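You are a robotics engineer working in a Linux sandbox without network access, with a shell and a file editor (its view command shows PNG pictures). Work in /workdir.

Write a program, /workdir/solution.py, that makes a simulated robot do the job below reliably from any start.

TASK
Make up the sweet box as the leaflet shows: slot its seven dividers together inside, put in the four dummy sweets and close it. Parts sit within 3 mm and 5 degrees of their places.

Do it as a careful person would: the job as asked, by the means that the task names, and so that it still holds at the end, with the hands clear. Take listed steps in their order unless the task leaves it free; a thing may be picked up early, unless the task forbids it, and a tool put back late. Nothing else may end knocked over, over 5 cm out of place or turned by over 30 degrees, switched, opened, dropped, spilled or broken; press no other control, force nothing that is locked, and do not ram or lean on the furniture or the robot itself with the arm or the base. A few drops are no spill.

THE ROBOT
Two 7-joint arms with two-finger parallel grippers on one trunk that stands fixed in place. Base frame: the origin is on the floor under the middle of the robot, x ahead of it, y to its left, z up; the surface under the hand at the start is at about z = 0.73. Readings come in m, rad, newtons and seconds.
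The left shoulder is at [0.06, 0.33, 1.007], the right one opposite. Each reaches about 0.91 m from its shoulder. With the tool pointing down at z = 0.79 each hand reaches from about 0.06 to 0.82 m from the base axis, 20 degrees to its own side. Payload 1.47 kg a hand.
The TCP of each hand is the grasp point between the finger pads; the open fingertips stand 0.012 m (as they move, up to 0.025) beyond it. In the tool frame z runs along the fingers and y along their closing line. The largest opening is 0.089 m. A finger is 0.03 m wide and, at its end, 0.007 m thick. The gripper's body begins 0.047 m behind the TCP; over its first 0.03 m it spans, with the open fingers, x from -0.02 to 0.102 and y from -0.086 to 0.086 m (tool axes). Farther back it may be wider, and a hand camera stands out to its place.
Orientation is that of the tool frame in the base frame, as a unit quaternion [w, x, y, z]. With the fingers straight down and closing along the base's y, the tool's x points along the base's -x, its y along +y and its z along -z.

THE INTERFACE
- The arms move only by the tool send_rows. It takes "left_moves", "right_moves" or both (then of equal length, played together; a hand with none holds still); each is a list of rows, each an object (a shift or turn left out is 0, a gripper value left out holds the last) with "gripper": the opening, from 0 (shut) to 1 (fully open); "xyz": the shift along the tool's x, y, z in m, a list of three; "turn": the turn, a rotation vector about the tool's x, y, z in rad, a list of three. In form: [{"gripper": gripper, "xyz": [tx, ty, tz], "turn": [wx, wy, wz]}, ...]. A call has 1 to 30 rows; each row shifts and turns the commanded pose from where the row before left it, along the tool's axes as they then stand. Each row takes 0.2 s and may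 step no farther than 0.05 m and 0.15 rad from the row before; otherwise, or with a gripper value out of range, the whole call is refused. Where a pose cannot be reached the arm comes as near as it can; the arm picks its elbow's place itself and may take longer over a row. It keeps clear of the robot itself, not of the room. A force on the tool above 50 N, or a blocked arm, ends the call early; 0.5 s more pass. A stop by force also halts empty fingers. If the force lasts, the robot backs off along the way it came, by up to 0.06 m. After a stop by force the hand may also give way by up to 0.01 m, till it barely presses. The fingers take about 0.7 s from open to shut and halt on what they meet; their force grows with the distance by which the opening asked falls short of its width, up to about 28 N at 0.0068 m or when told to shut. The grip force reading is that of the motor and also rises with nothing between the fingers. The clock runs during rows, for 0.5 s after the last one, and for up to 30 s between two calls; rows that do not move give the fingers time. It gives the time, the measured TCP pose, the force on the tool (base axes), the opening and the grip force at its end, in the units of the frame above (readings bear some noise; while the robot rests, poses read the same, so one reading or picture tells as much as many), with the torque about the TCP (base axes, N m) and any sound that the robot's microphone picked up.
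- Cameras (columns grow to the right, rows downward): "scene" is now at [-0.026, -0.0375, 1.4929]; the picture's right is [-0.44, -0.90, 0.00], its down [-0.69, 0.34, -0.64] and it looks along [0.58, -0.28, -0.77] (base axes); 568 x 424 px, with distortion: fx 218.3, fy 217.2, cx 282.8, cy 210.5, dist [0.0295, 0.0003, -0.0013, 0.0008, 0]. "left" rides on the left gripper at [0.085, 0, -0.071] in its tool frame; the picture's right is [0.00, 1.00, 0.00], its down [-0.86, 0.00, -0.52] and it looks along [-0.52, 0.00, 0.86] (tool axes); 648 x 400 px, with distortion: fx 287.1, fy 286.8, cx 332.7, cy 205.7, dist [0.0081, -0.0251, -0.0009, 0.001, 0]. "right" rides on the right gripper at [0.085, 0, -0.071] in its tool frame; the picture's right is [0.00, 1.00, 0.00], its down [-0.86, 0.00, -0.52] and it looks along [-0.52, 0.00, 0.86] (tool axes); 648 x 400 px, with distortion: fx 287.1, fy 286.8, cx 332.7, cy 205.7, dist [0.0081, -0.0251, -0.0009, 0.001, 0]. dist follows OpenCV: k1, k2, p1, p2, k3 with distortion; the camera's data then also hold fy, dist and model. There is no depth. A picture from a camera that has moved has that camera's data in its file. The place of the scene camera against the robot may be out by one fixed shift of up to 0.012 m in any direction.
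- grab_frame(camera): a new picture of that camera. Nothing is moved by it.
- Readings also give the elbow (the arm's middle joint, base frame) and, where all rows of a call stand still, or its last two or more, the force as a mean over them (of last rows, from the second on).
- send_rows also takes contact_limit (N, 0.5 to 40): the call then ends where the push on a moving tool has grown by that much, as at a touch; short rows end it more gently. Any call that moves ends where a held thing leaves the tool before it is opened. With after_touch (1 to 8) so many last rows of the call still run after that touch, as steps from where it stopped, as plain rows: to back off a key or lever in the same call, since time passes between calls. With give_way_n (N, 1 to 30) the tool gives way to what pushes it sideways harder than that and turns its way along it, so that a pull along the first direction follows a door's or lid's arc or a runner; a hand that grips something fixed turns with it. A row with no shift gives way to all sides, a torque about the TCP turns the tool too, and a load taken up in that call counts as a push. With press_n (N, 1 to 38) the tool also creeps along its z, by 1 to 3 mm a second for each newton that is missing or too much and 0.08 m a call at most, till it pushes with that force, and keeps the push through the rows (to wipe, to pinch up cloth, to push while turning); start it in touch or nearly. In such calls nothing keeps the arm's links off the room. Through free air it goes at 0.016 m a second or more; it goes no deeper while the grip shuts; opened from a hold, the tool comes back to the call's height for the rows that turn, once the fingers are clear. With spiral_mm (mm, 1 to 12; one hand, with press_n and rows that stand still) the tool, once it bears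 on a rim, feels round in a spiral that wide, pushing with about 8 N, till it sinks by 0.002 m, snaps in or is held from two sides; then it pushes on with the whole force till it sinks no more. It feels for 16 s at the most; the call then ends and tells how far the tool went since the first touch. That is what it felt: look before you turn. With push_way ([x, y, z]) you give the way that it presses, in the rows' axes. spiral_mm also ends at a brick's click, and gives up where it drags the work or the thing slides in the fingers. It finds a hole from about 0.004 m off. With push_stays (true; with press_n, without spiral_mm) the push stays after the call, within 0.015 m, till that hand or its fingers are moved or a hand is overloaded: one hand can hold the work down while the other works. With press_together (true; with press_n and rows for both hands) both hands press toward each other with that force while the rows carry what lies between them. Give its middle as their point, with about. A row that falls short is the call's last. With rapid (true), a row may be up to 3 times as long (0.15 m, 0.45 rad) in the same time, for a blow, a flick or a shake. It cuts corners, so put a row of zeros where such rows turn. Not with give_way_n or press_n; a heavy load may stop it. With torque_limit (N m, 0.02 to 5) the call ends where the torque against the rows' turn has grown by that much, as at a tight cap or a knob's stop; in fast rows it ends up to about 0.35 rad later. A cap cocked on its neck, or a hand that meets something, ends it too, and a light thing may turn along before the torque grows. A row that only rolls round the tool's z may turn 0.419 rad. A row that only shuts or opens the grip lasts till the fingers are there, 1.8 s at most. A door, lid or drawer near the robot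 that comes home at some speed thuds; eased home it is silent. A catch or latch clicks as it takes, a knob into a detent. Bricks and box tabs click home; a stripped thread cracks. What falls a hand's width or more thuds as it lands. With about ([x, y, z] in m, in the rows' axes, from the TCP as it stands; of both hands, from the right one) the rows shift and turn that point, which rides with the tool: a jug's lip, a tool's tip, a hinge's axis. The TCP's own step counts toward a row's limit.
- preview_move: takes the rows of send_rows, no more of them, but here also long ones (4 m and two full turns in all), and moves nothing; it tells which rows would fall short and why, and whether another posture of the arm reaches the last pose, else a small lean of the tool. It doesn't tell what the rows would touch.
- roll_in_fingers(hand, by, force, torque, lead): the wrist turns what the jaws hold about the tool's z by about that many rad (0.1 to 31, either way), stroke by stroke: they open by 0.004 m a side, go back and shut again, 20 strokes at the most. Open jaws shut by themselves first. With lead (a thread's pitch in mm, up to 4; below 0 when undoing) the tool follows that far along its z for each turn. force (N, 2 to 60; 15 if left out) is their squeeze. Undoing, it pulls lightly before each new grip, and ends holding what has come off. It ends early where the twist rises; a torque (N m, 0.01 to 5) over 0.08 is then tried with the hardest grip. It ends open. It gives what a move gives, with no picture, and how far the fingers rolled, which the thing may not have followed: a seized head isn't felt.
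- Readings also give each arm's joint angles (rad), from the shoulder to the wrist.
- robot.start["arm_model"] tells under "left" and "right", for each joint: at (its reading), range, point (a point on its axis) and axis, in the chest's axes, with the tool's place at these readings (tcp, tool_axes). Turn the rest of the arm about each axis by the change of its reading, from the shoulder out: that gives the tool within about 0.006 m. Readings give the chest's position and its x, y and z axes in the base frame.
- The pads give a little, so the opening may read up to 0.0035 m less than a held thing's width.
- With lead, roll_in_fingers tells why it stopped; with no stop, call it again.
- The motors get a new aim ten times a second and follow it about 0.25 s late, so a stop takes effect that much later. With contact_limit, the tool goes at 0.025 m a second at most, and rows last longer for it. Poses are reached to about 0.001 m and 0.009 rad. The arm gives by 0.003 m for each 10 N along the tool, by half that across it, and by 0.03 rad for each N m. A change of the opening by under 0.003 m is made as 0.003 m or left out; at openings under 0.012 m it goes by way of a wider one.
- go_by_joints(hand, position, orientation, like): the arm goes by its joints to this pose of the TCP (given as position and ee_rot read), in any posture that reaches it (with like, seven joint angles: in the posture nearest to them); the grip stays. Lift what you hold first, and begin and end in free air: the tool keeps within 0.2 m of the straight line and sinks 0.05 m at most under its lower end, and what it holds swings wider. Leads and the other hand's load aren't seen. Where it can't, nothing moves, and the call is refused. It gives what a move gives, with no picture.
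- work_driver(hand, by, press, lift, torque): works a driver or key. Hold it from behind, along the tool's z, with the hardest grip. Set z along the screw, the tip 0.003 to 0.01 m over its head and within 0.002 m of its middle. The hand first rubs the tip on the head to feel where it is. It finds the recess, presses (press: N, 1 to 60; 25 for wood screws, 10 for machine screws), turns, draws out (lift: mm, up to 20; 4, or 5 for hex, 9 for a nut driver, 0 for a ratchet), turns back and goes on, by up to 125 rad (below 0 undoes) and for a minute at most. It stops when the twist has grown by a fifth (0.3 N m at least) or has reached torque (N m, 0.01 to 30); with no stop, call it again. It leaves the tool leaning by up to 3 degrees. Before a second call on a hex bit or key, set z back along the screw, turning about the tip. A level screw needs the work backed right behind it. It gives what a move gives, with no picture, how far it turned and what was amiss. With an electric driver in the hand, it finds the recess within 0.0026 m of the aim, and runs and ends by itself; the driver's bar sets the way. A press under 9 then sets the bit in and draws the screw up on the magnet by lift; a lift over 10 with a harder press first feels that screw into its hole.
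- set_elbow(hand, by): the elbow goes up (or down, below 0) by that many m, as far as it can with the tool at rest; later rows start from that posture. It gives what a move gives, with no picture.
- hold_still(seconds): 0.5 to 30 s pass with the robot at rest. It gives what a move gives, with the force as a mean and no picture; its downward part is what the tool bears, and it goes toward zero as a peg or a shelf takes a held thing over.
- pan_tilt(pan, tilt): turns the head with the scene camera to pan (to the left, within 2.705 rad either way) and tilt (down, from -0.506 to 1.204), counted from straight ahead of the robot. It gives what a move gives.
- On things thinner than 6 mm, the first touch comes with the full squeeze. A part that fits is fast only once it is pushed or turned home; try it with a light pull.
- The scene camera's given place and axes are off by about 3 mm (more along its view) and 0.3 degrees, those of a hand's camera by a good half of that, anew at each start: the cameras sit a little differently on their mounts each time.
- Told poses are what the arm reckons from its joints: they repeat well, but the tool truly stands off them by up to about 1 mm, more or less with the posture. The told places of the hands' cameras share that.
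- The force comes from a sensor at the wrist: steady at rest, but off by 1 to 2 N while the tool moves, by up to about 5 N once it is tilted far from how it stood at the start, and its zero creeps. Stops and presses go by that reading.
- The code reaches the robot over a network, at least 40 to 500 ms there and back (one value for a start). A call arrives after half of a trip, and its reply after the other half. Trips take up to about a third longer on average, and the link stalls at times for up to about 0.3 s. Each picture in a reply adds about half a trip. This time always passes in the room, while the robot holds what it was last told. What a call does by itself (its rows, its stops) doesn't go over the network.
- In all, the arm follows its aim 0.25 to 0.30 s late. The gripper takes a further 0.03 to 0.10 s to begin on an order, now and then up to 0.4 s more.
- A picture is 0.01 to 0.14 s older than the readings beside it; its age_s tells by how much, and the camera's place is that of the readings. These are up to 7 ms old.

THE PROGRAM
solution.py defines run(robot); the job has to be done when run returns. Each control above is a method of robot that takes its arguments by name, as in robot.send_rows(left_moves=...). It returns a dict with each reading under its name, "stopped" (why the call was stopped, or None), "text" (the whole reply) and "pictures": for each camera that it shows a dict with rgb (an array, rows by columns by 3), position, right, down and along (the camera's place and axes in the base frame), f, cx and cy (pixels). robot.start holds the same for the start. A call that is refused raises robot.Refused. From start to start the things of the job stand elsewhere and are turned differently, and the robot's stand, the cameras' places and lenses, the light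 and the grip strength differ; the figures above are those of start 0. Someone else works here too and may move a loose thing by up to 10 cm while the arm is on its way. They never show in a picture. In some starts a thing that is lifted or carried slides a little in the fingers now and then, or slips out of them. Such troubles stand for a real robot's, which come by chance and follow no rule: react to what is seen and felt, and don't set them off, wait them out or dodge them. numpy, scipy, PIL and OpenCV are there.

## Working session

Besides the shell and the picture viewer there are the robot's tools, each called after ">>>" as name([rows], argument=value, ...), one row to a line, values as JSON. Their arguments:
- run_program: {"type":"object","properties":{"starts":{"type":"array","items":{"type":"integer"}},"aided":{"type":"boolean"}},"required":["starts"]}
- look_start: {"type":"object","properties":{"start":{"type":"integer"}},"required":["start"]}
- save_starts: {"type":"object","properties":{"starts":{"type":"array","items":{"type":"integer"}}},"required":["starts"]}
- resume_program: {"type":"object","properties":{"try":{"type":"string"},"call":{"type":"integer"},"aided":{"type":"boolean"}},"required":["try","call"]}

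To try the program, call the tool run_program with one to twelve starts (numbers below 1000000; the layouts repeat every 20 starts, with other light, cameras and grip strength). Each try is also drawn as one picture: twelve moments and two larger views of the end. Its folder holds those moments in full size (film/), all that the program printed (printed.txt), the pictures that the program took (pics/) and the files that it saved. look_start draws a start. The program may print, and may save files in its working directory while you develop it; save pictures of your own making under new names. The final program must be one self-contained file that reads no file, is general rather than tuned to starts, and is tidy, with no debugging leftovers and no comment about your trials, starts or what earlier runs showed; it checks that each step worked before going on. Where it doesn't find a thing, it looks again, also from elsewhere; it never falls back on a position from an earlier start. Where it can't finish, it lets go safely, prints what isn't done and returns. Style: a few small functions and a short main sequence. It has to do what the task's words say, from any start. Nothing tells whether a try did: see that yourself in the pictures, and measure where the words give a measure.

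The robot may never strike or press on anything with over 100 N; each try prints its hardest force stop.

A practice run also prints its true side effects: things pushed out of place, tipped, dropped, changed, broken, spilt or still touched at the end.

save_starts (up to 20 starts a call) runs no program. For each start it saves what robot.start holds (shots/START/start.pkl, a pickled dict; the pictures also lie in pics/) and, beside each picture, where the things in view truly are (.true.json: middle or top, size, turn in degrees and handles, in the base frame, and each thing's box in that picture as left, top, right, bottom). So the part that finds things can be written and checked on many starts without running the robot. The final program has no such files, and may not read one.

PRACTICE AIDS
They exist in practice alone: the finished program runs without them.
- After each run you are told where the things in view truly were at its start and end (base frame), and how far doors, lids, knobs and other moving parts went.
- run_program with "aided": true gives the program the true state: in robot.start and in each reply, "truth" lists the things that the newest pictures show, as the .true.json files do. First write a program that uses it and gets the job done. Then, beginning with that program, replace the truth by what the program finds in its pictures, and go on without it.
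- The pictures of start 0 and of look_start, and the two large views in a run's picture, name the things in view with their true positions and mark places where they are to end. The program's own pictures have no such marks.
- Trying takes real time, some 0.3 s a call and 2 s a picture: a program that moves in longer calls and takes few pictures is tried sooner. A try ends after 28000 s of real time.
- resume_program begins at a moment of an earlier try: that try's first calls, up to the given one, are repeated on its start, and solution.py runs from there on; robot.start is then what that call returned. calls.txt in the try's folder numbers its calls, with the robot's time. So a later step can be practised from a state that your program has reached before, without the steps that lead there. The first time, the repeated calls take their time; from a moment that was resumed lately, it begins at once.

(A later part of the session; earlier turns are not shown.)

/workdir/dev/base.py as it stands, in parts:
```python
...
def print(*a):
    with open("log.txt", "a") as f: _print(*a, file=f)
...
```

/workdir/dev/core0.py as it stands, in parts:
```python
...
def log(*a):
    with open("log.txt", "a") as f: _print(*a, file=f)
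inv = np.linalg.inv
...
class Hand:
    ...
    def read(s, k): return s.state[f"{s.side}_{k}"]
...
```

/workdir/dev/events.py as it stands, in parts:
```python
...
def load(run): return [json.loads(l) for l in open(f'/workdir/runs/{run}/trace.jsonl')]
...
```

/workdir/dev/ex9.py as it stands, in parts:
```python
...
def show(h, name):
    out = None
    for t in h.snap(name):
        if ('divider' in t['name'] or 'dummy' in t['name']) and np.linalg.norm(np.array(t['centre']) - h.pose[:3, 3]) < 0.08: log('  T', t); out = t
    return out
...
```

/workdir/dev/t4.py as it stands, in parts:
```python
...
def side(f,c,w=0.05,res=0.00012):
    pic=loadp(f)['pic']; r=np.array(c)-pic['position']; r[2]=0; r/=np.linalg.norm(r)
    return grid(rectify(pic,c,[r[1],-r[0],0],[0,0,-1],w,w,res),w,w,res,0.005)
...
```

View /workdir/view/m.png

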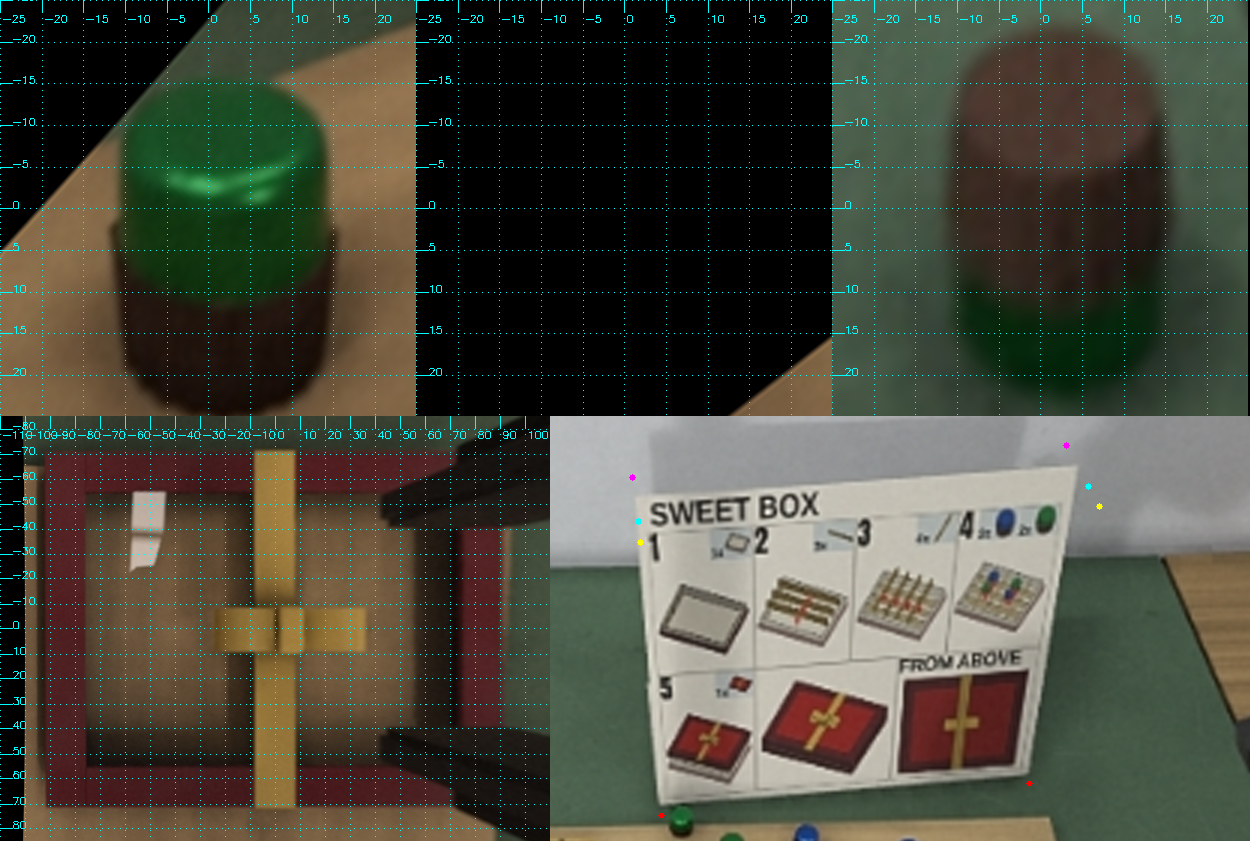

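```bash
cd /workdir/dev; cat > a_see.py <<'E'
"""Makes up the sweet box: three long dividers, four short ones, four dummy sweets, the lid."""
from dataclasses import dataclass, field
from itertools import product

import cv2
import numpy as np
from numpy.linalg import inv, norm
from scipy.spatial import ConvexHull
from scipy.spatial.transform import Rotation

# ---------------------------------------------------------------- poses (4 x 4 matrices, metres, degrees)


def shift(x=0.0, y=0.0, z=0.0):
    pose = np.eye(4)
    pose[:3, 3] = x, y, z
    return pose


def turn(axis, degrees):
    pose = np.eye(4)
    pose[:3, :3] = Rotation.from_euler(axis, degrees, degrees=True).as_matrix()
    return pose


def frame(origin, x_axis, z_axis):
    pose = shift(*origin)
    pose[:3, :3] = Rotation.from_matrix(np.c_[x_axis, np.cross(z_axis, x_axis), z_axis]).as_matrix()
    return pose


def nudge(steps):
    """Poses from rows of a shift and a rotation vector."""
    poses = np.tile(np.eye(4), (len(steps), 1, 1))
    poses[:, :3, 3] = steps[:, :3]
    poses[:, :3, :3] = Rotation.from_rotvec(steps[:, 3:]).as_matrix()
    return poses


def difference(start, end):
    """Shift and rotation vector that lead from start to end, in the axes of start."""
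    step = inv(start) @ end
    return np.r_[step[:3, 3], Rotation.from_matrix(step[:3, :3]).as_rotvec()]


def spread(x, y, z, about_x, about_y, about_z):
    """An uncertainty of a pose, from millimetres and degrees."""
    return np.r_[np.array([x, y, z]) / 1000, np.radians([about_x, about_y, about_z])] + 1e-6


def carry(pose, points):
    return points @ pose[..., :3, :3].swapaxes(-1, -2) + pose[..., None, :3, 3]


def ramp(value, zero, one):
    return np.clip((value - zero) / (one - zero), 0, 1)


# ---------------------------------------------------------------- shapes of the things


def block(x, y, z):
    """Corners of a block in mm: each side is a (low, high) pair, or a half size."""
    return np.array(list(product(*[side if np.ndim(side) else (-side, side) for side in (x, y, z)]))) / 1000


def drum(*rings):
    """Corners of a round body from (radius, height) pairs in mm."""
    angles = np.arange(20) * np.pi / 10
    return np.array([[r * np.cos(a), r * np.sin(a), z] for r, z in rings for a in angles]) / 1000


def depth_in(corners, points):
    """How deep points lie in the convex body with these corners (below zero: outside)."""
    planes = ConvexHull(corners).equations
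    return -(points @ planes[:, :3].T + planes[:, 3]).max(-1)


def skin(corners, count):
    """Evenly strewn points on a convex body, each with its normal scaled by the area it stands for."""
    hull = ConvexHull(corners)
    a, b, c = corners[hull.simplices].swapaxes(0, 1)
    area = np.cumsum(norm(np.cross(b - a, c - a), axis=1)) / 2
    k = np.arange(count) + 0.5
    face = np.searchsorted(area, k / count * area[-1])
    weights = k[:, None] * [0.7549, 0.5698] % 1
    weights = np.where(weights.sum(1, keepdims=True) > 1, 1 - weights, weights)
    points = a[face] + weights[:, :1] * (b - a)[face] + weights[:, 1:] * (c - a)[face]
    return points, hull.equations[face, :3] * area[-1] / count


@dataclass(eq=False)
class Kind:
    """What a thing looks like: coloured convex solids (later ones cover earlier ones) and its sharp outlines."""
    name: str
    solids: list
    outlines: list
    rests: list = field(default_factory=list)

    def __post_init__(self):
        self.corners = self.outlines[0][1]
        self.patches = []
        for k, (colour, corners, count) in enumerate(self.solids):
            points, normals = skin(corners, count)
            bare = np.ones(count, bool)
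            for _, cover, _ in self.solids[k + 1:]:
                bare &= depth_in(cover, points) < -1e-4
            self.patches.append((colour, points[bare], normals[bare]))


@dataclass(eq=False)
class Thing:
    kind: Kind
    pose: np.ndarray


TABLE_Z = 0.73
BOARD_Z = TABLE_Z + 0.009
OPEN = 0.0888


def rest(height, roll=0):
    return shift(z=height) @ turn("x", roll)


def divider(name, length):
    plate = block(length / 2, 1, 12)
    return Kind(name, [("gold", plate, 90)], [("gold", plate)], [rest(BOARD_Z + 0.012)])


def sweet(colour):
    cup, cap = drum((12, -13.75), (13.5, 1.5)), drum((12.25, 1.5), (12.25, 11), (9.5, 13.75))
    rests = [rest(z + 0.0137, roll) for z in (TABLE_Z, BOARD_Z, BOARD_Z + 0.027) for roll in (0, 90, 180)]
    return Kind(colour + " sweet", [("brown", cup, 60), (colour, cap, 50)],
                [("sweet", np.r_[cup, cap]), (colour, cap)], rests)


LONG, SHORT = divider("long divider", 175), divider("short divider", 132)
BLUE, GREEN = sweet("blue"), sweet("green")
NECK = block(90.5, 69.4, (-18, 0))
BOX = Kind("box", [("wood", block(120, 100, (-33.1, -33)), 200), ("maroon", block(94, 73, (-33, -18)), 200),
                   ("white", NECK, 150)], [("white", NECK)], [rest(BOARD_Z + 0.033)])
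LID_BODY, WINDOW = block(94, 73, (-22, 0)), block(77, 56, (-0.01, 0))
LID = Kind("lid", [("maroon", LID_BODY, 400), ("glass", WINDOW, 80), ("gold", block(8, 73, (0, 0.5)), 30)],
           [("maroon", LID_BODY), ("glass", WINDOW)], [rest(BOARD_Z + 0.022)])
SHEET = carry(turn("y", 30), block((0, 1), 210, (0, 306)))
LEAFLET = Kind("leaflet", [("table", block((-12, 0), 210, (0, 0.1)), 40), ("print", SHEET, 300),
                           ("table", block((0, 100), (215, 250), (0, 0.1)), 30),
                           ("table", block((0, 100), (-250, -215), (0, 0.1)), 30)], [("print", SHEET)], [rest(TABLE_Z)])

CAMERA = frame((0.08515, 0, -0.07072), (0, 1, 0), (-0.51712, 0, 0.85591))
FINGERS = Kind("open fingers", [], [
    ("black", carry(inv(CAMERA), np.r_[block(15.21, (44.95 * side, 46 * side), (-14, 10.78)),
                                       block(14.62, (46 * side, 52.37 * side), (-14, 10.33))])) for side in (-1, 1)])


def fingertip(width):
    """How far the fingertips stand beyond the TCP at this opening."""
    return np.sqrt(0.0547 ** 2 - (width / 2 - 0.0094) ** 2) - 0.0296


def finger_blocks(width):
    """Tip, root and linkage of both fingers, in the tool frame."""
    tip, pad = 1000 * fingertip(width), 500 * width
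    parts = [block(15.3, (pad, pad + 8), (tip - 25, tip)), block(15.3, (pad, pad + 14), (tip - 50, tip - 25)),
             np.r_[block(19, (pad + 3, pad + 32), (tip - 48, tip - 42)), block(19, (15, 62), (-50, -47))]]
    return [part * [1, side, 1] for part in parts for side in (-1, 1)]


# ---------------------------------------------------------------- seeing

WOOD = np.array([0.17, -0.30])
CONTRAST = {"gold": (0, 0.74, -1), "maroon": (1, -1.5, 0.4), "glass": (-1, 1.5, -0.4), "white": (0, 0, 1),
            "black": (-0.3, -0.4, -0.3), "blue": (-1, 0, 1), "green": (-1, 1, 0), "print": (1, 0, 0),
            "sweet": (-0.3, -0.7, 0)}


def balance(rgb):
    """The picture with the camera's cast and exposure taken out, judged by the wood of the board."""
    logs = np.log(rgb[::4, ::4].reshape(-1, 3) + 6)
    logs = logs[logs[:, 1] > 4]
    hues, wood, level = logs[:, ::2] - logs[:, 1:2], WOOD, 120
    for radius in (0.17, 0.14, 0.1, 0.07):
        near = norm(hues - wood, axis=1) < radius
        if near.sum() > 200:
            wood, level = np.median(hues[near], axis=0), np.exp(np.median(logs[near, 1]))
    return rgb * np.float32(np.exp(np.insert(WOOD - wood, 1, 0)) * 120 / level)


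def colour_maps(rgb):
    """For each colour of the job, how well each pixel has it (0 to 1)."""
    r, g, b = np.log(rgb + 6).transpose(2, 0, 1)
    red, blue, light = r - g, b - g, rgb.max(2)
    maps = {"gold": ramp(-blue - 1.2 * red, 0.18, 0.3) * ramp(red, -0.02, 0.08),
            "maroon": ramp(red + blue, 0.24, 0.4) * ramp(red, 0.1, 0.25),
            "white": ramp(np.hypot(red - 0.03, blue + 0.04), 0.2, 0.1) * ramp(light, 40, 55),
            "black": ramp(light, 75, 50),
            "wood": ramp(np.hypot(red - WOOD[0], blue - WOOD[1]), 0.16, 0.08),
            "table": ramp(np.hypot(red + 0.2, blue + 0.2), 0.18, 0.1),
            "blue": ramp(blue - red, 0.25, 0.5),
            "green": ramp(-red, 0.35, 0.55) * ramp(-blue, 0.1, 0.3)}
    maps["brown"] = ramp(red + blue, -0.04, 0.04) * ramp(red + blue, 0.45, 0.3) * ramp(red, 0.12, 0.22)
    maps["sweet"] = np.minimum(maps["brown"] + maps["blue"] + maps["green"], 1)
    maps["glass"] = 1 - maps["maroon"]
    maps["print"] = 1 - np.maximum(maps["table"], maps["wood"])
    return maps


def sample(image, pixels):
    pixels = np.float32(pixels)
    return cv2.remap(image, pixels[..., 0], pixels[..., 1], cv2.INTER_LINEAR)


class View:
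    """A picture, its camera, and which of its pixels may be trusted."""

    def __init__(self, picture, correction=np.eye(4)):
        self.told = frame(picture["position"], picture["right"], picture["along"])
        self.camera = self.told @ correction
        self.focal = np.array([picture["f"], picture.get("fy", picture["f"])])
        self.centre = np.array([picture["cx"], picture["cy"]])
        self.lens = picture.get("dist", [0] * 5)
        self.rgb = balance(cv2.GaussianBlur(np.float32(picture["rgb"]), (0, 0), 0.7))
        self.maps = colour_maps(self.rgb)
        self.seen = np.ones(self.rgb.shape[:2], np.float32)

    def distort(self, xy):
        k1, k2, p1, p2, k3 = self.lens
        xy2 = np.minimum(xy * xy, 1.6)
        r2 = xy2[..., :1] + xy2[..., 1:]
        skew = 2 * xy[..., :1] * xy[..., 1:] * [p1, p2] + (r2 + 2 * xy2) * [p2, p1]
        return xy * (1 + r2 * (k1 + r2 * (k2 + r2 * k3))) + skew

    def rays(self, pose, points):
        local = carry(inv(self.camera) @ pose, points)
        return local[..., :2] / np.maximum(local[..., 2:], 0.005)

    def pixels(self, pose, points):
        return self.distort(self.rays(pose, points)) * self.focal + self.centre

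    def ground(self, pixels, heights):
        """The points at these heights that the pixels show."""
        xy = (pixels - self.centre) / self.focal
        way = np.c_[2 * xy - self.distort(xy), np.ones(len(xy))] @ self.camera[:3, :3].T
        return self.camera[:3, 3] + way * ((heights - self.camera[2, 3]) / np.minimum(way[:, 2], -0.05))[:, None]

    def outline(self, pose, corners, count=90):
        """Points along the outline of a convex body, their pixels and the outward directions there."""
        rays = self.rays(pose, corners)
        ring = cv2.convexHull(np.float32(rays), returnPoints=False)[:, 0]
        ring = np.r_[ring, ring[0]]
        run = np.r_[0, np.cumsum(norm(np.diff(rays[ring], axis=0), axis=1) ** 0.7)]
        at = np.interp((np.arange(count) + 0.5) / count * run[-1], run, np.arange(len(ring)))
        side = np.diff(corners[ring], axis=0)[at.astype(int)]
        points = corners[ring][at.astype(int)] + side * (0.04 + 0.92 * (at % 1))[:, None]
        pixels = self.pixels(pose, points)
        along = self.pixels(pose, points + side * 0.01) - pixels
        return points, pixels, along[:, ::-1] * [1, -1] / (norm(along, axis=1, keepdims=True) + 1e-9)

    def hide(self, pose, corners, margin=2):
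        """Takes what a known body covers out of account."""
        _, pixels, outward = self.outline(pose, corners)
        rim = np.r_[pixels + margin * outward, self.pixels(pose, corners)]
        cv2.fillConvexPoly(self.seen, cv2.convexHull(np.int32(np.clip(rim, -5000, 5000).round())), 0)

    def edges(self, colour, pixels, outward, reach):
        """How far out from each pixel the colour ends, whether it does, and whether that place is in sight."""
        steps = np.arange(-reach - 3, reach + 3.1, 0.5)
        lines = pixels[:, None] + steps[:, None] * outward[:, None]
        tint, seen = sample(self.maps[colour], lines), sample(self.seen, lines) > 0.99
        level = sample(self.rgb, lines) @ CONTRAST[colour]
        drop = (tint[:, :-8] - tint[:, 8:]) * (seen[:, :-8] & seen[:, 8:])
        sharp = np.maximum(level[:, 2:-6] - level[:, 6:-2], 0)
        strength = ramp(drop, 0.15, 0.5) * sharp * np.exp(-0.5 * (steps[4:-4] / reach) ** 2)
        rows, best = np.arange(len(pixels)), strength[:, 2:-2].argmax(1) + 2
        best += np.argmax([sharp[rows, best + k] for k in (-1, 0, 1)], axis=0) - 1
        a, b, c = (sharp[rows, best + k] for k in (-1, 0, 1))
        offset = steps[best + 4] + np.clip(0.25 * (a - c) / np.minimum(a - 2 * b + c, -1e-3), -0.5, 0.5)
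        middle = len(steps) // 2
        return offset, strength[rows, best] > 3, seen[:, middle - 4:middle + 5].all(1)


def fit(views, kind, guess, doubt, reach=10):
    """The pose near the guess at which the kind's outlines lie on the pictures' edges, and the share that do."""
    pose = guess
    probes = nudge(np.eye(6) * 1e-5)
    for reach in (reach, reach * 0.7, reach * 0.5, 3, 2, 2):
        slopes, offsets, found, in_sight = [], [], [], []
        for (colour, corners), view in product(kind.outlines, views):
            points, pixels, outward = view.outline(pose, corners)
            offset, edge, seen = view.edges(colour, pixels, outward, reach)
            slopes.append((((view.pixels(pose @ probes, points) - pixels) * outward).sum(-1).T * 1e5)[edge])
            offsets.append(offset[edge])
            found.append(edge & seen & (abs(offset) < 1.5))
            in_sight.append(seen)
        slopes, offsets, step = np.concatenate(slopes), np.concatenate(offsets), np.zeros(6)
        for width in (reach / 2, reach / 4, reach / 4):
            weighted = slopes.T * (0.25 / (width ** 2 + (offsets - slopes @ step) ** 2))
            step = np.linalg.solve(weighted @ slopes + np.diag(doubt ** -2),
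                                   weighted @ offsets + difference(pose, guess) / doubt ** 2)
        pose = pose @ nudge(step[None])[0]
    return pose, np.sum(found[:len(views)]) / max(np.sum(in_sight[:len(views)]), 30)


def likeness(views, kind, poses):
    """For each pose, the area of the kind's skin that has the right colour less that which has a wrong one."""
    total = np.zeros(len(poses))
    for view in views:
        eye = carry(inv(poses), view.camera[None, :3, 3])[:, 0]
        for colour, points, normals in kind.patches:
            facing = np.maximum(eye @ normals.T - (points * normals).sum(1), 0) / norm(eye, axis=1, keepdims=True)
            total += (facing * sample((2 * view.maps[colour] - 1) * view.seen, view.pixels(poses, points))).sum(1)
    return total / len(views)


def search(views, kind, rests, area, loose=0):
    """The pose in the area (a middle and a radius) that is most like the kind, or None.

    Guesses put a point of the kind on a pixel of its colour; the best of them are varied ever less.
    """
    rng, poses = np.random.default_rng(0), []
    for view, (colour, points, _) in product(views, kind.patches):
        pixels = np.argwhere(view.maps[colour] * view.seen > 0.7)[:, ::-1]
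        pixels = pixels[norm(view.ground(pixels, BOARD_Z + 0.015)[:, :2] - area[0], axis=1) < area[1]]
        if len(pixels) > 10:
            count = 2400 // len(views)
            guesses = nudge(rng.uniform(0, 2 * np.pi, (count, 1)) * [0, 0, 0, 0, 0, 1]) @ rng.choice(rests, count)
            anchors = carry(guesses, rng.choice(points, (count, 1)))[:, 0]
            guesses[:, :3, 3] += view.ground(rng.choice(pixels, count), anchors[:, 2]) - anchors
            poses.extend(guesses)
    if not poses:
        return None, 0
    poses, size = np.array(poses), norm(kind.corners, axis=1).max()
    for scale in (1, 0.7, 0.5, 0.3, 0.2, 0.1):
        best = np.repeat(poses[np.argsort(-likeness(views, kind, poses))[:int(4 + 30 * scale)]], 20, axis=0)
        change = rng.normal(size=(len(best), 6)) * (rng.random((len(best), 6)) < 0.6) * scale
        change[::20] = 0
        change = nudge(change * spread(150 * size, 150 * size, 6 * loose, 12 * loose, 12 * loose, 8))
        poses = best.copy()
        poses[:, :3, :3] = change[:, :3, :3] @ best[:, :3, :3]
        poses[:, :3, 3] += change[:, :3, 3]
    scores = likeness(views, kind, poses)
    return poses[scores.argmax()], scores.max()
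E
cat > dbg.py <<'E'
import pickle, numpy as np, cv2, json, time
np.set_printoptions(suppress=True, linewidth=170, precision=4)
def loadp(f): return pickle.load(open(f,'rb'))
def save(name,im): cv2.imwrite('/workdir/view/'+name+'.png',np.clip(im,0,255).astype(np.uint8)[...,::-1])
def truth0(s): return json.load(open(f'/workdir/shots/{s%20}/pics/000_scene.true.json'))['things']
def draw(im, view, pose, kind, col=(0,255,255), sc=1):
    for _, c in kind.outlines:
        _, px, _ = view.outline(pose, c)
        for p in px:
            if abs(p).max()<5000: cv2.circle(im, tuple(((p+.5)*sc-.5).round().astype(int)), 0 if sc==1 else 1, col, -1)
def tile(ims, cols):
    h=max(i.shape[0] for i in ims); w=max(i.shape[1] for i in ims)
    ims=[np.pad(i,((0,h-i.shape[0]),(0,w-i.shape[1]),(0,0))) for i in ims]
    while len(ims)%cols: ims.append(ims[0]*0)
    return np.vstack([np.hstack(ims[i:i+cols]) for i in range(0,len(ims),cols)])
PAL={'gold':(255,220,0),'maroon':(200,0,60),'white':(255,255,255),'wood':(120,90,60),'table':(0,70,40),'blue':(0,80,255),'green':(0,255,0),'brown':(255,120,255)}
def classes(v):
    im=sum(v.maps[k][...,None]*np.array(c) for k,c in PAL.items())
    return np.clip(im,0,255)*(0.4+0.6*v.seen[...,None])+(1-v.seen[...,None])*[0,40,60]
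E
cat > t5.py <<'E'
from a_see import *
from dbg import *
ims=[]
for f in ['014_start27/rack0','014_start28/behind1','014_start27/right0','008_start5/sover2','012_start29/t3','008_start9/lidover']:
    d=loadp(f'/workdir/runs/{f}.pkl'); v=View(d['pic'])
    h=min(('left','right'),key=lambda h: norm(np.array(d['read'][h+'_position'])-d['pic']['position']))
    for b in finger_blocks(d['read'][h+'_gripper_width']): v.hide(v.camera@inv(CAMERA),b)
    ims+= [v.rgb*(0.75+0.25*v.seen[...,None])+(1-v.seen[...,None])*[0,0,50],classes(v)]
save('m',cv2.resize(tile(ims,4),None,fx=0.7,fy=0.7,interpolation=cv2.INTER_AREA))
E
python3 t5.py
```

```text
(no output)
```

View /workdir/view/m.png

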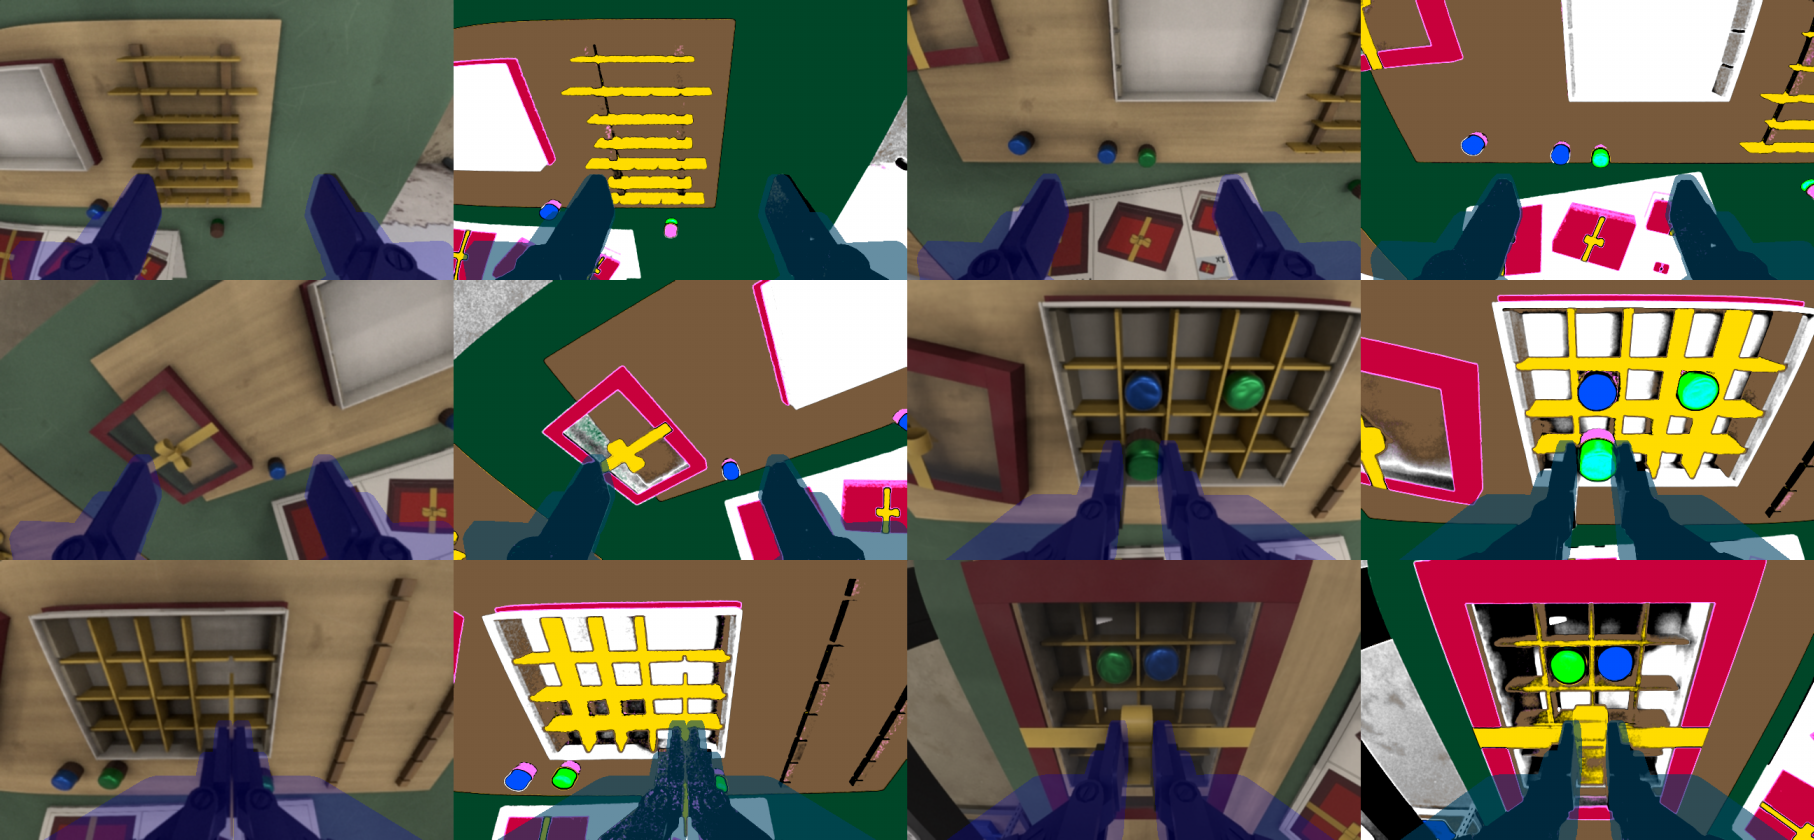

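```bash
cd /workdir/dev; python3 - <<'E'
s=open('a_see.py').read()
s=s.replace('"blue": ramp(blue - red, 0.25, 0.5),','"blue": ramp(blue - red, 0.25, 0.5) * ramp(blue, 0.05, 0.2),')
s=s.replace('np.r_[block(19, (pad + 3, pad + 32), (tip - 48, tip - 42)), block(19, (15, 62), (-50, -47))]]','np.r_[block(17, (pad + 3, pad + 26), (tip - 50, tip - 44)), block(17, (15, 62), (-50, -47))]]')
open('a_see.py','w').write(s)
E
cat >> dbg.py <<'E'
from a_see import *
def side_of(d): return min(('left','right'),key=lambda h: norm(np.array(d['read'][h+'_position'])-d['pic']['position']))
def mkview(d, C=np.eye(4), mask=True):
    v=View(d['pic'],C)
    if mask:
        for b in finger_blocks(d['read'][side_of(d)+'_gripper_width']): v.hide(v.told@inv(CAMERA),b)
    return v
def calib(d):
    v=View(d['pic']); p,q=fit([v],FINGERS,v.told,spread(2,2,3,.2,.2,.2),12); return inv(p)@v.told,q
def ypr(P): return Rotation.from_matrix(P[:3,:3]).as_euler('ZYX',degrees=True).round(1)
def near(T,name,p):
    c=[t for t in T if name in t['name']]; return min(c,key=lambda t:norm(np.array(t['centre'])[:2]-p[:2]))
E
cat > t6.py <<'E'
from dbg import *
import sys
for s in range(0,40,1):
    st=loadp(f'/workdir/shots/{s}/start.pkl'); T=truth0(s); v=View(st['pictures']['scene']); t0=time.time()
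    out=f'{s}'
    for kind,name,area in((BOX,'sweet box',([.5,0],.7)),(LID,'lid',([.5,0],.7)),(LEAFLET,'leaflet',([.7,0],.7))):
        P,sc=search([v],kind,kind.rests,area); P2,q=fit([v],kind,P,spread(10,10,2,.3,.3,5),4)
        t=[t for t in T if t['name'].endswith(name)][0]; c=np.array(t['centre'][:2]); y=t['yaw']
        if kind is LEAFLET: y+=90; c=c-0.0965*np.array([np.cos(np.radians(y)),np.sin(np.radians(y))])
        out+=f' | {kind.name} {sc*1e4:.0f} {((P[:2,3]-c)*1e3).round(0)} {((P2[:2,3]-c)*1e3).round(0)} {(ypr(P2)[0]-y+90)%180-90:.1f} q{q:.2f}'
    print(out, f'{time.time()-t0:.1f}s')
E
python3 t6.py
```

```text
0 | box 141 [-470. -151.] [-470. -152.] 4.3 q0.01 | lid 165 [ 3. -1.] [ 7. -4.] -0.1 q0.82 | leaflet 1229 [884. 238.] [884. 238.] -4.4 q0.00 0.9s
1 | box 124 [-324.  106.] [-331.  107.] -4.8 q0.03 | lid 198 [4. 3.] [3. 3.] -0.1 q0.94 | leaflet 1228 [799. 287.] [799. 287.] 12.3 q0.00 1.1s
2 | box 307 [-1. 15.] [-1. 11.] 0.0 q1.00 | lid 185 [-0. 18.] [-2. 14.] 0.2 q0.93 | leaflet 1228 [376. 364.] [381. 365.] 14.6 q0.11 1.1s
3 | box 309 [-3. 12.] [-5.  4.] -0.1 q1.00 | lid 196 [-3.  5.] [-4.  4.] -0.3 q0.93 | leaflet 1243 [420. 271.] [423. 274.] 15.8 q0.06 1.0s
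4 | box 120 [-435. -104.] [-432. -104.] -4.1 q0.04 | lid 208 [-5.  0.] [-5. -2.] 0.4 q0.91 | leaflet 1227 [750. 344.] [750. 344.] 1.9 q0.00 1.1s
5 | box 112 [-284.   64.] [-289.   64.] -1.3 q0.07 | lid 191 [-10.   1.] [-9. -1.] 0.3 q0.76 | leaflet 1094 [-259. -663.] [-259. -663.] -68.5 q0.00 0.8s
6 | box 272 [ 2. 10.] [-0. 11.] 0.1 q0.99 | lid 188 [-1. 17.] [ 0. 13.] -0.3 q0.93 | leaflet 1244 [ 309. -239.] [ 310. -237.] -17.2 q0.02 1.2s
7 | box 124 [-523.  -38.] [-523.  -42.] -2.3 q0.03 | lid 156 [8. 1.] [ 6. -4.] -0.1 q0.90 | leaflet 1229 [768. 405.] [768. 405.] 11.8 q0.00 1.0s
8 | box 279 [12. -4.] [11. -4.] 0.6 q1.00 | lid 181 [12. -6.] [12. -5.] 0.5 q0.92 | leaflet 1250 [ 372. -100.] [ 372. -100.] -34.4 q0.00 1.1s
9 | box 270 [2. 2.] [ 4. -2.] 0.2 q0.96 | lid 181 [5. 0.] [ 5. -0.] 0.8 q0.93 | leaflet 1249 [186. 646.] [185. 647.] 27.5 q0.03 1.0s
10 | box 124 [-282.  156.] [-282.  156.] -3.2 q0.00 | lid 192 [-5. -3.] [-6. -4.] 0.2 q0.93 | leaflet 1228 [759. 347.] [759. 347.] 17.7 q0.00 1.1s
11 | box 295 [-1. 15.] [-2.  9.] 0.2 q1.00 | lid 201 [2. 7.] [-0.  7.] -0.2 q0.93 | leaflet 1273 [0. 5.] [ 4. 13.] -0.2 q0.43 1.0s
12 | box 120 [-282.  101.] [-288.  101.] -5.0 q0.07 | lid 196 [-7.  5.] [-7.  3.] -0.3 q0.93 | leaflet 1228 [777. 611.] [777. 611.] 14.7 q0.00 0.9sTraceback (most recent call last):
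  File "/workdir/dev/t6.py", line 8, in <module>
    t=[t for t in T if t['name'].endswith(name)][0]; c=np.array(t['centre'][:2]); y=t['yaw']
      ~~~~~~~~~~~~~~~~~~~~~~~~~~~~~~~~~~~~~~~~~~^^^
IndexError: list index out of range
```

```bash
cd /workdir/dev; python3 - <<'E'
s=open('a_see.py').read()
a=s.index('LEAFLET = Kind'); b=s.index('CAMERA = frame')
s=s[:a]+'''SHEET_FOOT = carry(turn("y", 30), block((0, 1), 210, (0, 130)))
LEAFLET = Kind("leaflet", [("bare", block((-60, 0), 260, (0, 0.1)), 80), ("bare", block((0, 120), (210, 260), (0, 0.1)), 30),
                           ("bare", block((0, 120), (-260, -210), (0, 0.1)), 30), ("print", SHEET_FOOT, 120)],
               [("print", SHEET)], [rest(TABLE_Z)])

'''+s[b:]
s=s.replace('''    maps["print"] = 1 - np.maximum(maps["table"], maps["wood"])
''','''    maps["bare"] = np.maximum(maps["table"], maps["wood"])
    maps["print"] = 1 - maps["bare"]
''')
s=s.replace('''        best = np.repeat(poses[np.argsort(-likeness(views, kind, poses))[:int(4 + 30 * scale)]], 20, axis=0)
''','''        poses = poses[np.argsort(-likeness(views, kind, poses))]
        apart = np.unique((poses[:, :3, 3] / (0.3 * size * scale)).round(), axis=0, return_index=True)[1]
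        best = np.repeat(poses[np.sort(apart)[:int(4 + 40 * scale)]], 20, axis=0)
''')
open('a_see.py','w').write(s)
s=open('t6.py').read()
s=s.replace("([.5,0],.7)),(LID","([.55,-.05],.35)),(LID").replace("([.7,0],.7)","([.7,-.1],.45)").replace("T=truth0(s)","T=truth0(s)").replace("t=[t for t in T if t['name'].endswith(name)][0];","t=([t for t in T if t['name'].endswith(name)]+[dict(centre=[0,0],yaw=0)])[0];")
open('t6.py','w').write(s)
E
python3 t6.py | cut -c1-200
```

```text
0 | box 130 [-321.  349.] [-326.  350.] -4.1 q0.06 | lid 165 [ 4. -1.] [ 7. -4.] -0.1 q0.82 | leaflet 484 [-392.  139.] [-395.  139.] -6.6 q0.22 1.2s
1 | box 120 [-324.  141.] [-324.  141.] -2.8 q0.00 | lid 198 [3. 3.] [3. 3.] -0.1 q0.94 | leaflet 500 [-397.  -13.] [-397.  -13.] 2.4 q0.18 1.1s
2 | box 307 [-1. 14.] [-1. 11.] 0.0 q1.00 | lid 185 [-0. 18.] [-2. 14.] 0.2 q0.93 | leaflet 691 [-1. 21.] [-2. 10.] 0.1 q0.48 1.1s
3 | box 309 [-3. 10.] [-5.  4.] -0.1 q1.00 | lid 188 [-6.  5.] [-4.  4.] -0.3 q0.93 | leaflet 706 [-2.  7.] [-1.  4.] -0.3 q0.56 1.1s
4 | box 79 [-300.  -84.] [-307.  -84.] 84.9 q0.02 | lid 207 [-5.  1.] [-5. -2.] 0.4 q0.92 | leaflet 437 [ 438. -575.] [ 442. -577.] -33.7 q0.04 1.1s
5 | box 14 [681. 398.] [672. 405.] -69.2 q0.29 | lid 188 [-10.  -1.] [-9. -1.] 0.3 q0.74 | leaflet 398 [542. 231.] [534. 231.] -1.0 q0.29 1.1s
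6 | box 271 [ 3. 10.] [-0. 11.] 0.1 q0.99 | lid 185 [-2. 13.] [ 0. 13.] -0.2 q0.92 | leaflet 643 [-15.  17.] [ 4. 13.] -0.5 q0.42 1.1s
7 | box 115 [-371.   35.] [-371.   35.] -4.7 q0.00 | lid 155 [7. 1.] [ 6. -4.] -0.1 q0.89 | leaflet 534 [-423.   68.] [-422.   68.] 1.1 q0.24 1.1s
8 | box 278 [12. -3.] [11. -4.] 0.6 q1.00 | lid 180 [13. -6.] [12. -5.] 0.5 q0.92 | leaflet 677 [15. -3.] [15. -2.] -0.4 q0.49 1.0s
9 | box 269 [2. 2.] [ 4. -2.] 0.1 q0.96 | lid 180 [4. 0.] [ 5. -0.] 0.8 q0.93 | leaflet 567 [-28.  22.] [4. 3.] -1.2 q0.37 1.1s
10 | box 34 [695. 225.] [678. 211.] 86.3 q0.44 | lid 191 [-5. -3.] [-6. -4.] 0.2 q0.92 | leaflet 424 [373. 362.] [377. 362.] 9.6 q0.18 1.1s
11 | box 294 [-1. 14.] [-2.  9.] 0.2 q1.00 | lid 198 [-2.  9.] [-0.  8.] -0.2 q0.92 | leaflet 744 [ 3. 20.] [ 5. 13.] -0.3 q0.43 1.1s
12 | box 2 [693. 276.] [672. 280.] -12.2 q0.17 | lid 195 [-7.  5.] [-7.  3.] -0.3 q0.93 | leaflet 417 [ 411. -452.] [ 402. -450.] -15.1 q0.07 1.1s
13 | box 300 [-11.   7.] [-10.   7.] 0.2 q0.99 | lid 189 [-6.  9.] [-8.  8.] 0.5 q0.93 | leaflet 689 [698. -51.] [699. -70.] -82.6 q0.47 1.1s
14 | box 140 [-323.  207.] [-325.  207.] -1.2 q0.12 | lid 144 [2. 4.] [3. 3.] 0.8 q0.73 | leaflet 508 [-424.  172.] [-423.  172.] -5.7 q0.24 1.1s
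15 | box 113 [-380.   88.] [-380.   88.] -3.8 q0.00 | lid 196 [-3.  0.] [-1.  2.] -0.2 q0.93 | leaflet 518 [-424.   82.] [-425.   81.] -5.7 q0.24 1.1s
16 | box 122 [-267.   37.] [-267.   37.] -4.2 q0.00 | lid 172 [3. 4.] [ 9. -1.] -0.7 q0.92 | leaflet 411 [327. 358.] [339. 356.] 34.3 q0.09 1.1s
17 | box 114 [-376.   -1.] [-375.    5.] -6.0 q0.01 | lid 179 [-4. 13.] [-1. 11.] 0.2 q0.89 | leaflet 529 [283.   7.] [284.   7.] 89.0 q0.26 1.0s
18 | box 139 [-351.  313.] [-356.  313.] 87.1 q0.04 | lid 175 [-5. 14.] [-4. 13.] 0.0 q0.87 | leaflet 514 [-424.  105.] [-423.  112.] 2.2 q0.26 1.0s
19 | box 310 [-12.   3.] [-11.  -2.] 0.0 q1.00 | lid 210 [-8. -3.] [-10.  -4.] 0.4 q0.94 | leaflet 714 [-8. -9.] [-8. -1.] 0.7 q0.46 1.1s
20 | box 307 [-13.  -6.] [-13.  -2.] 0.2 q1.00 | lid 187 [-11.  -0.] [-12.  -0.] 0.0 q0.92 | leaflet 692 [-12.   1.] [-13.  -1.] -0.3 q0.49 1.0s
21 | box 287 [8. 9.] [10.  8.] 0.0 q1.00 | lid 197 [10. 10.] [10.  9.] -0.5 q0.93 | leaflet 659 [17.  7.] [14.  9.] 0.0 q0.49 1.1s
22 | box 305 [-5. -1.] [-6.  1.] -0.1 q1.00 | lid 183 [-7.  7.] [-6.  4.] 0.3 q0.79 | leaflet 684 [-1.  9.] [-5.  1.] -0.1 q0.54 1.0s
23 | box 285 [ 1. -1.] [ 2. -5.] 0.6 q1.00 | lid 185 [ 5. -5.] [ 4. -7.] 0.1 q0.92 | leaflet 659 [10. -2.] [ 6. -5.] -0.2 q0.61 1.0s
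24 | box 321 [10.  1.] [10.  1.] 0.0 q1.00 | lid 218 [10.  4.] [10.  1.] 0.2 q0.94 | leaflet 720 [11.  1.] [12.  3.] -1.1 q0.61 0.9s
25 | box -36 [ 483. -133.] [ 459. -127.] 80.7 q0.26 | lid 197 [2. 2.] [2. 2.] 0.5 q0.96 | leaflet 471 [577.  46.] [573.  45.] 1.6 q0.11 1.0s
26 | box 147 [-393.  206.] [-398.  203.] 81.8 q0.04 | lid 174 [-5. -1.] [-1. -0.] 0.2 q0.76 | leaflet 524 [-381. -111.] [-382. -119.] 0.3 q0.26 1.0s
27 | box 146 [-399.  210.] [-399.  210.] 87.6 q0.00 | lid 165 [-8.  8.] [-8.  4.] -0.2 q0.81 | leaflet 521 [-436.   76.] [-434.   76.] 1.2 q0.26 1.1s
28 | box 305 [ 7. -0.] [ 7. -1.] 0.5 q1.00 | lid 182 [8. 1.] [9. 1.] 0.4 q0.93 | leaflet 674 [ 8. 11.] [8. 1.] 0.2 q0.47 1.0s
29 | box 257 [1. 0.] [ 4. -3.] -0.9 q0.98 | lid 166 [ 4. -2.] [ 2. -2.] 0.3 q0.92 | leaflet 641 [-29.  18.] [-11.   7.] -6.4 q0.31 1.1s
30 | box 15 [700. 220.] [694. 211.] 86.2 q0.44 | lid 184 [ 5. -1.] [ 9. -5.] 0.0 q0.92 | leaflet 421 [591. -83.] [585. -82.] 3.6 q0.11 0.9s
31 | box 128 [-328.  -13.] [-330.  -13.] -4.1 q0.01 | lid 184 [-1. -1.] [-1. -2.] -0.5 q0.91 | leaflet 467 [-429.   40.] [-430.   39.] 4.1 q0.19 1.1s
32 | box 311 [-4.  2.] [-4. -1.] 0.1 q1.00 | lid 201 [-5. -1.] [-3. -1.] -0.1 q0.93 | leaflet 730 [-4.  5.] [-3. -1.] -0.4 q0.59 1.0s
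33 | box 278 [7. 3.] [9. 0.] -0.1 q0.98 | lid 171 [12.  2.] [10.  1.] 0.1 q0.92 | leaflet 667 [714. -77.] [717. -75.] -84.2 q0.48 1.1s
34 | box 138 [-321.  200.] [-324.  201.] -2.7 q0.08 | lid 166 [ 3. 12.] [ 2. 12.] 0.4 q0.89 | leaflet 493 [-423.  176.] [-422.  176.] -5.9 q0.21 1.0s
35 | box 121 [-381.   88.] [-381.   88.] -3.3 q0.00 | lid 201 [-5. -1.] [-6. -4.] -0.8 q0.92 | leaflet 550 [-428.   70.] [-427.   74.] -6.2 q0.28 1.1s
36 | box 323 [-9. 14.] [-8. 10.] 0.1 q1.00 | lid 190 [-9. 13.] [-8. 12.] -0.2 q0.94 | leaflet 704 [-24.  24.] [-8. 11.] 0.0 q0.62 1.0s
37 | box 264 [6. 3.] [8. 2.] 0.1 q1.00 | lid 171 [6. 3.] [8. 2.] 0.4 q0.93 | leaflet 660 [727. -89.] [731. -91.] -76.7 q0.41 1.1s
38 | box 305 [-4.  3.] [-4.  3.] 0.4 q1.00 | lid 184 [-1.  1.] [-1.  4.] 0.3 q0.94 | leaflet 726 [-4.  8.] [-3.  4.] 0.4 q0.49 1.0s
39 | box -22 [ 645. -142.] [ 644. -155.] 76.9 q0.22 | lid 200 [-2. -5.] [-3. -7.] 0.1 q0.93 | leaflet 447 [586.  55.] [577.  56.] 1.5 q0.16 1.1s
```

```bash
cd /workdir/dev; cat > t7.py <<'E'
from dbg import *
ims=[]
for s in (5,10,2):
    st=loadp(f'/workdir/shots/{s}/start.pkl'); T=truth0(s); v=View(st['pictures']['scene'])
    t=near(T,'sweet box',np.zeros(2)); P=shift(*t['centre'][:2],.772)@turn('z',90); print(t, likeness([v],BOX,P[None]))
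    a=v.rgb.copy(); draw(a,v,P,BOX); ims+=[a,classes(v)]
save('m',cv2.resize(tile(ims,4),None,fx=0.7,fy=0.7,interpolation=cv2.INTER_AREA))
E
python3 t7.py
```

```text
{'name': 'sweet box', 'centre': [0.365, -0.155, 0.755], 'size': [0.188, 0.146, 0.033], 'yaw': -90.0, 'tilt': 0, 'foot_top_z': [0.739, 0.772], 'box': [225, 153, 305, 222]} [-0.0269]
{'name': 'sweet box', 'centre': [0.365, -0.105, 0.755], 'size': [0.188, 0.146, 0.033], 'yaw': -90.0, 'tilt': 0, 'foot_top_z': [0.739, 0.772], 'box': [236, 189, 297, 242]} [-0.022]
{'name': 'sweet box', 'centre': [0.365, -0.155, 0.755], 'size': [0.188, 0.146, 0.033], 'yaw': -90.0, 'tilt': 0, 'foot_top_z': [0.739, 0.772], 'box': [263, 193, 324, 242]} [0.0265]
```

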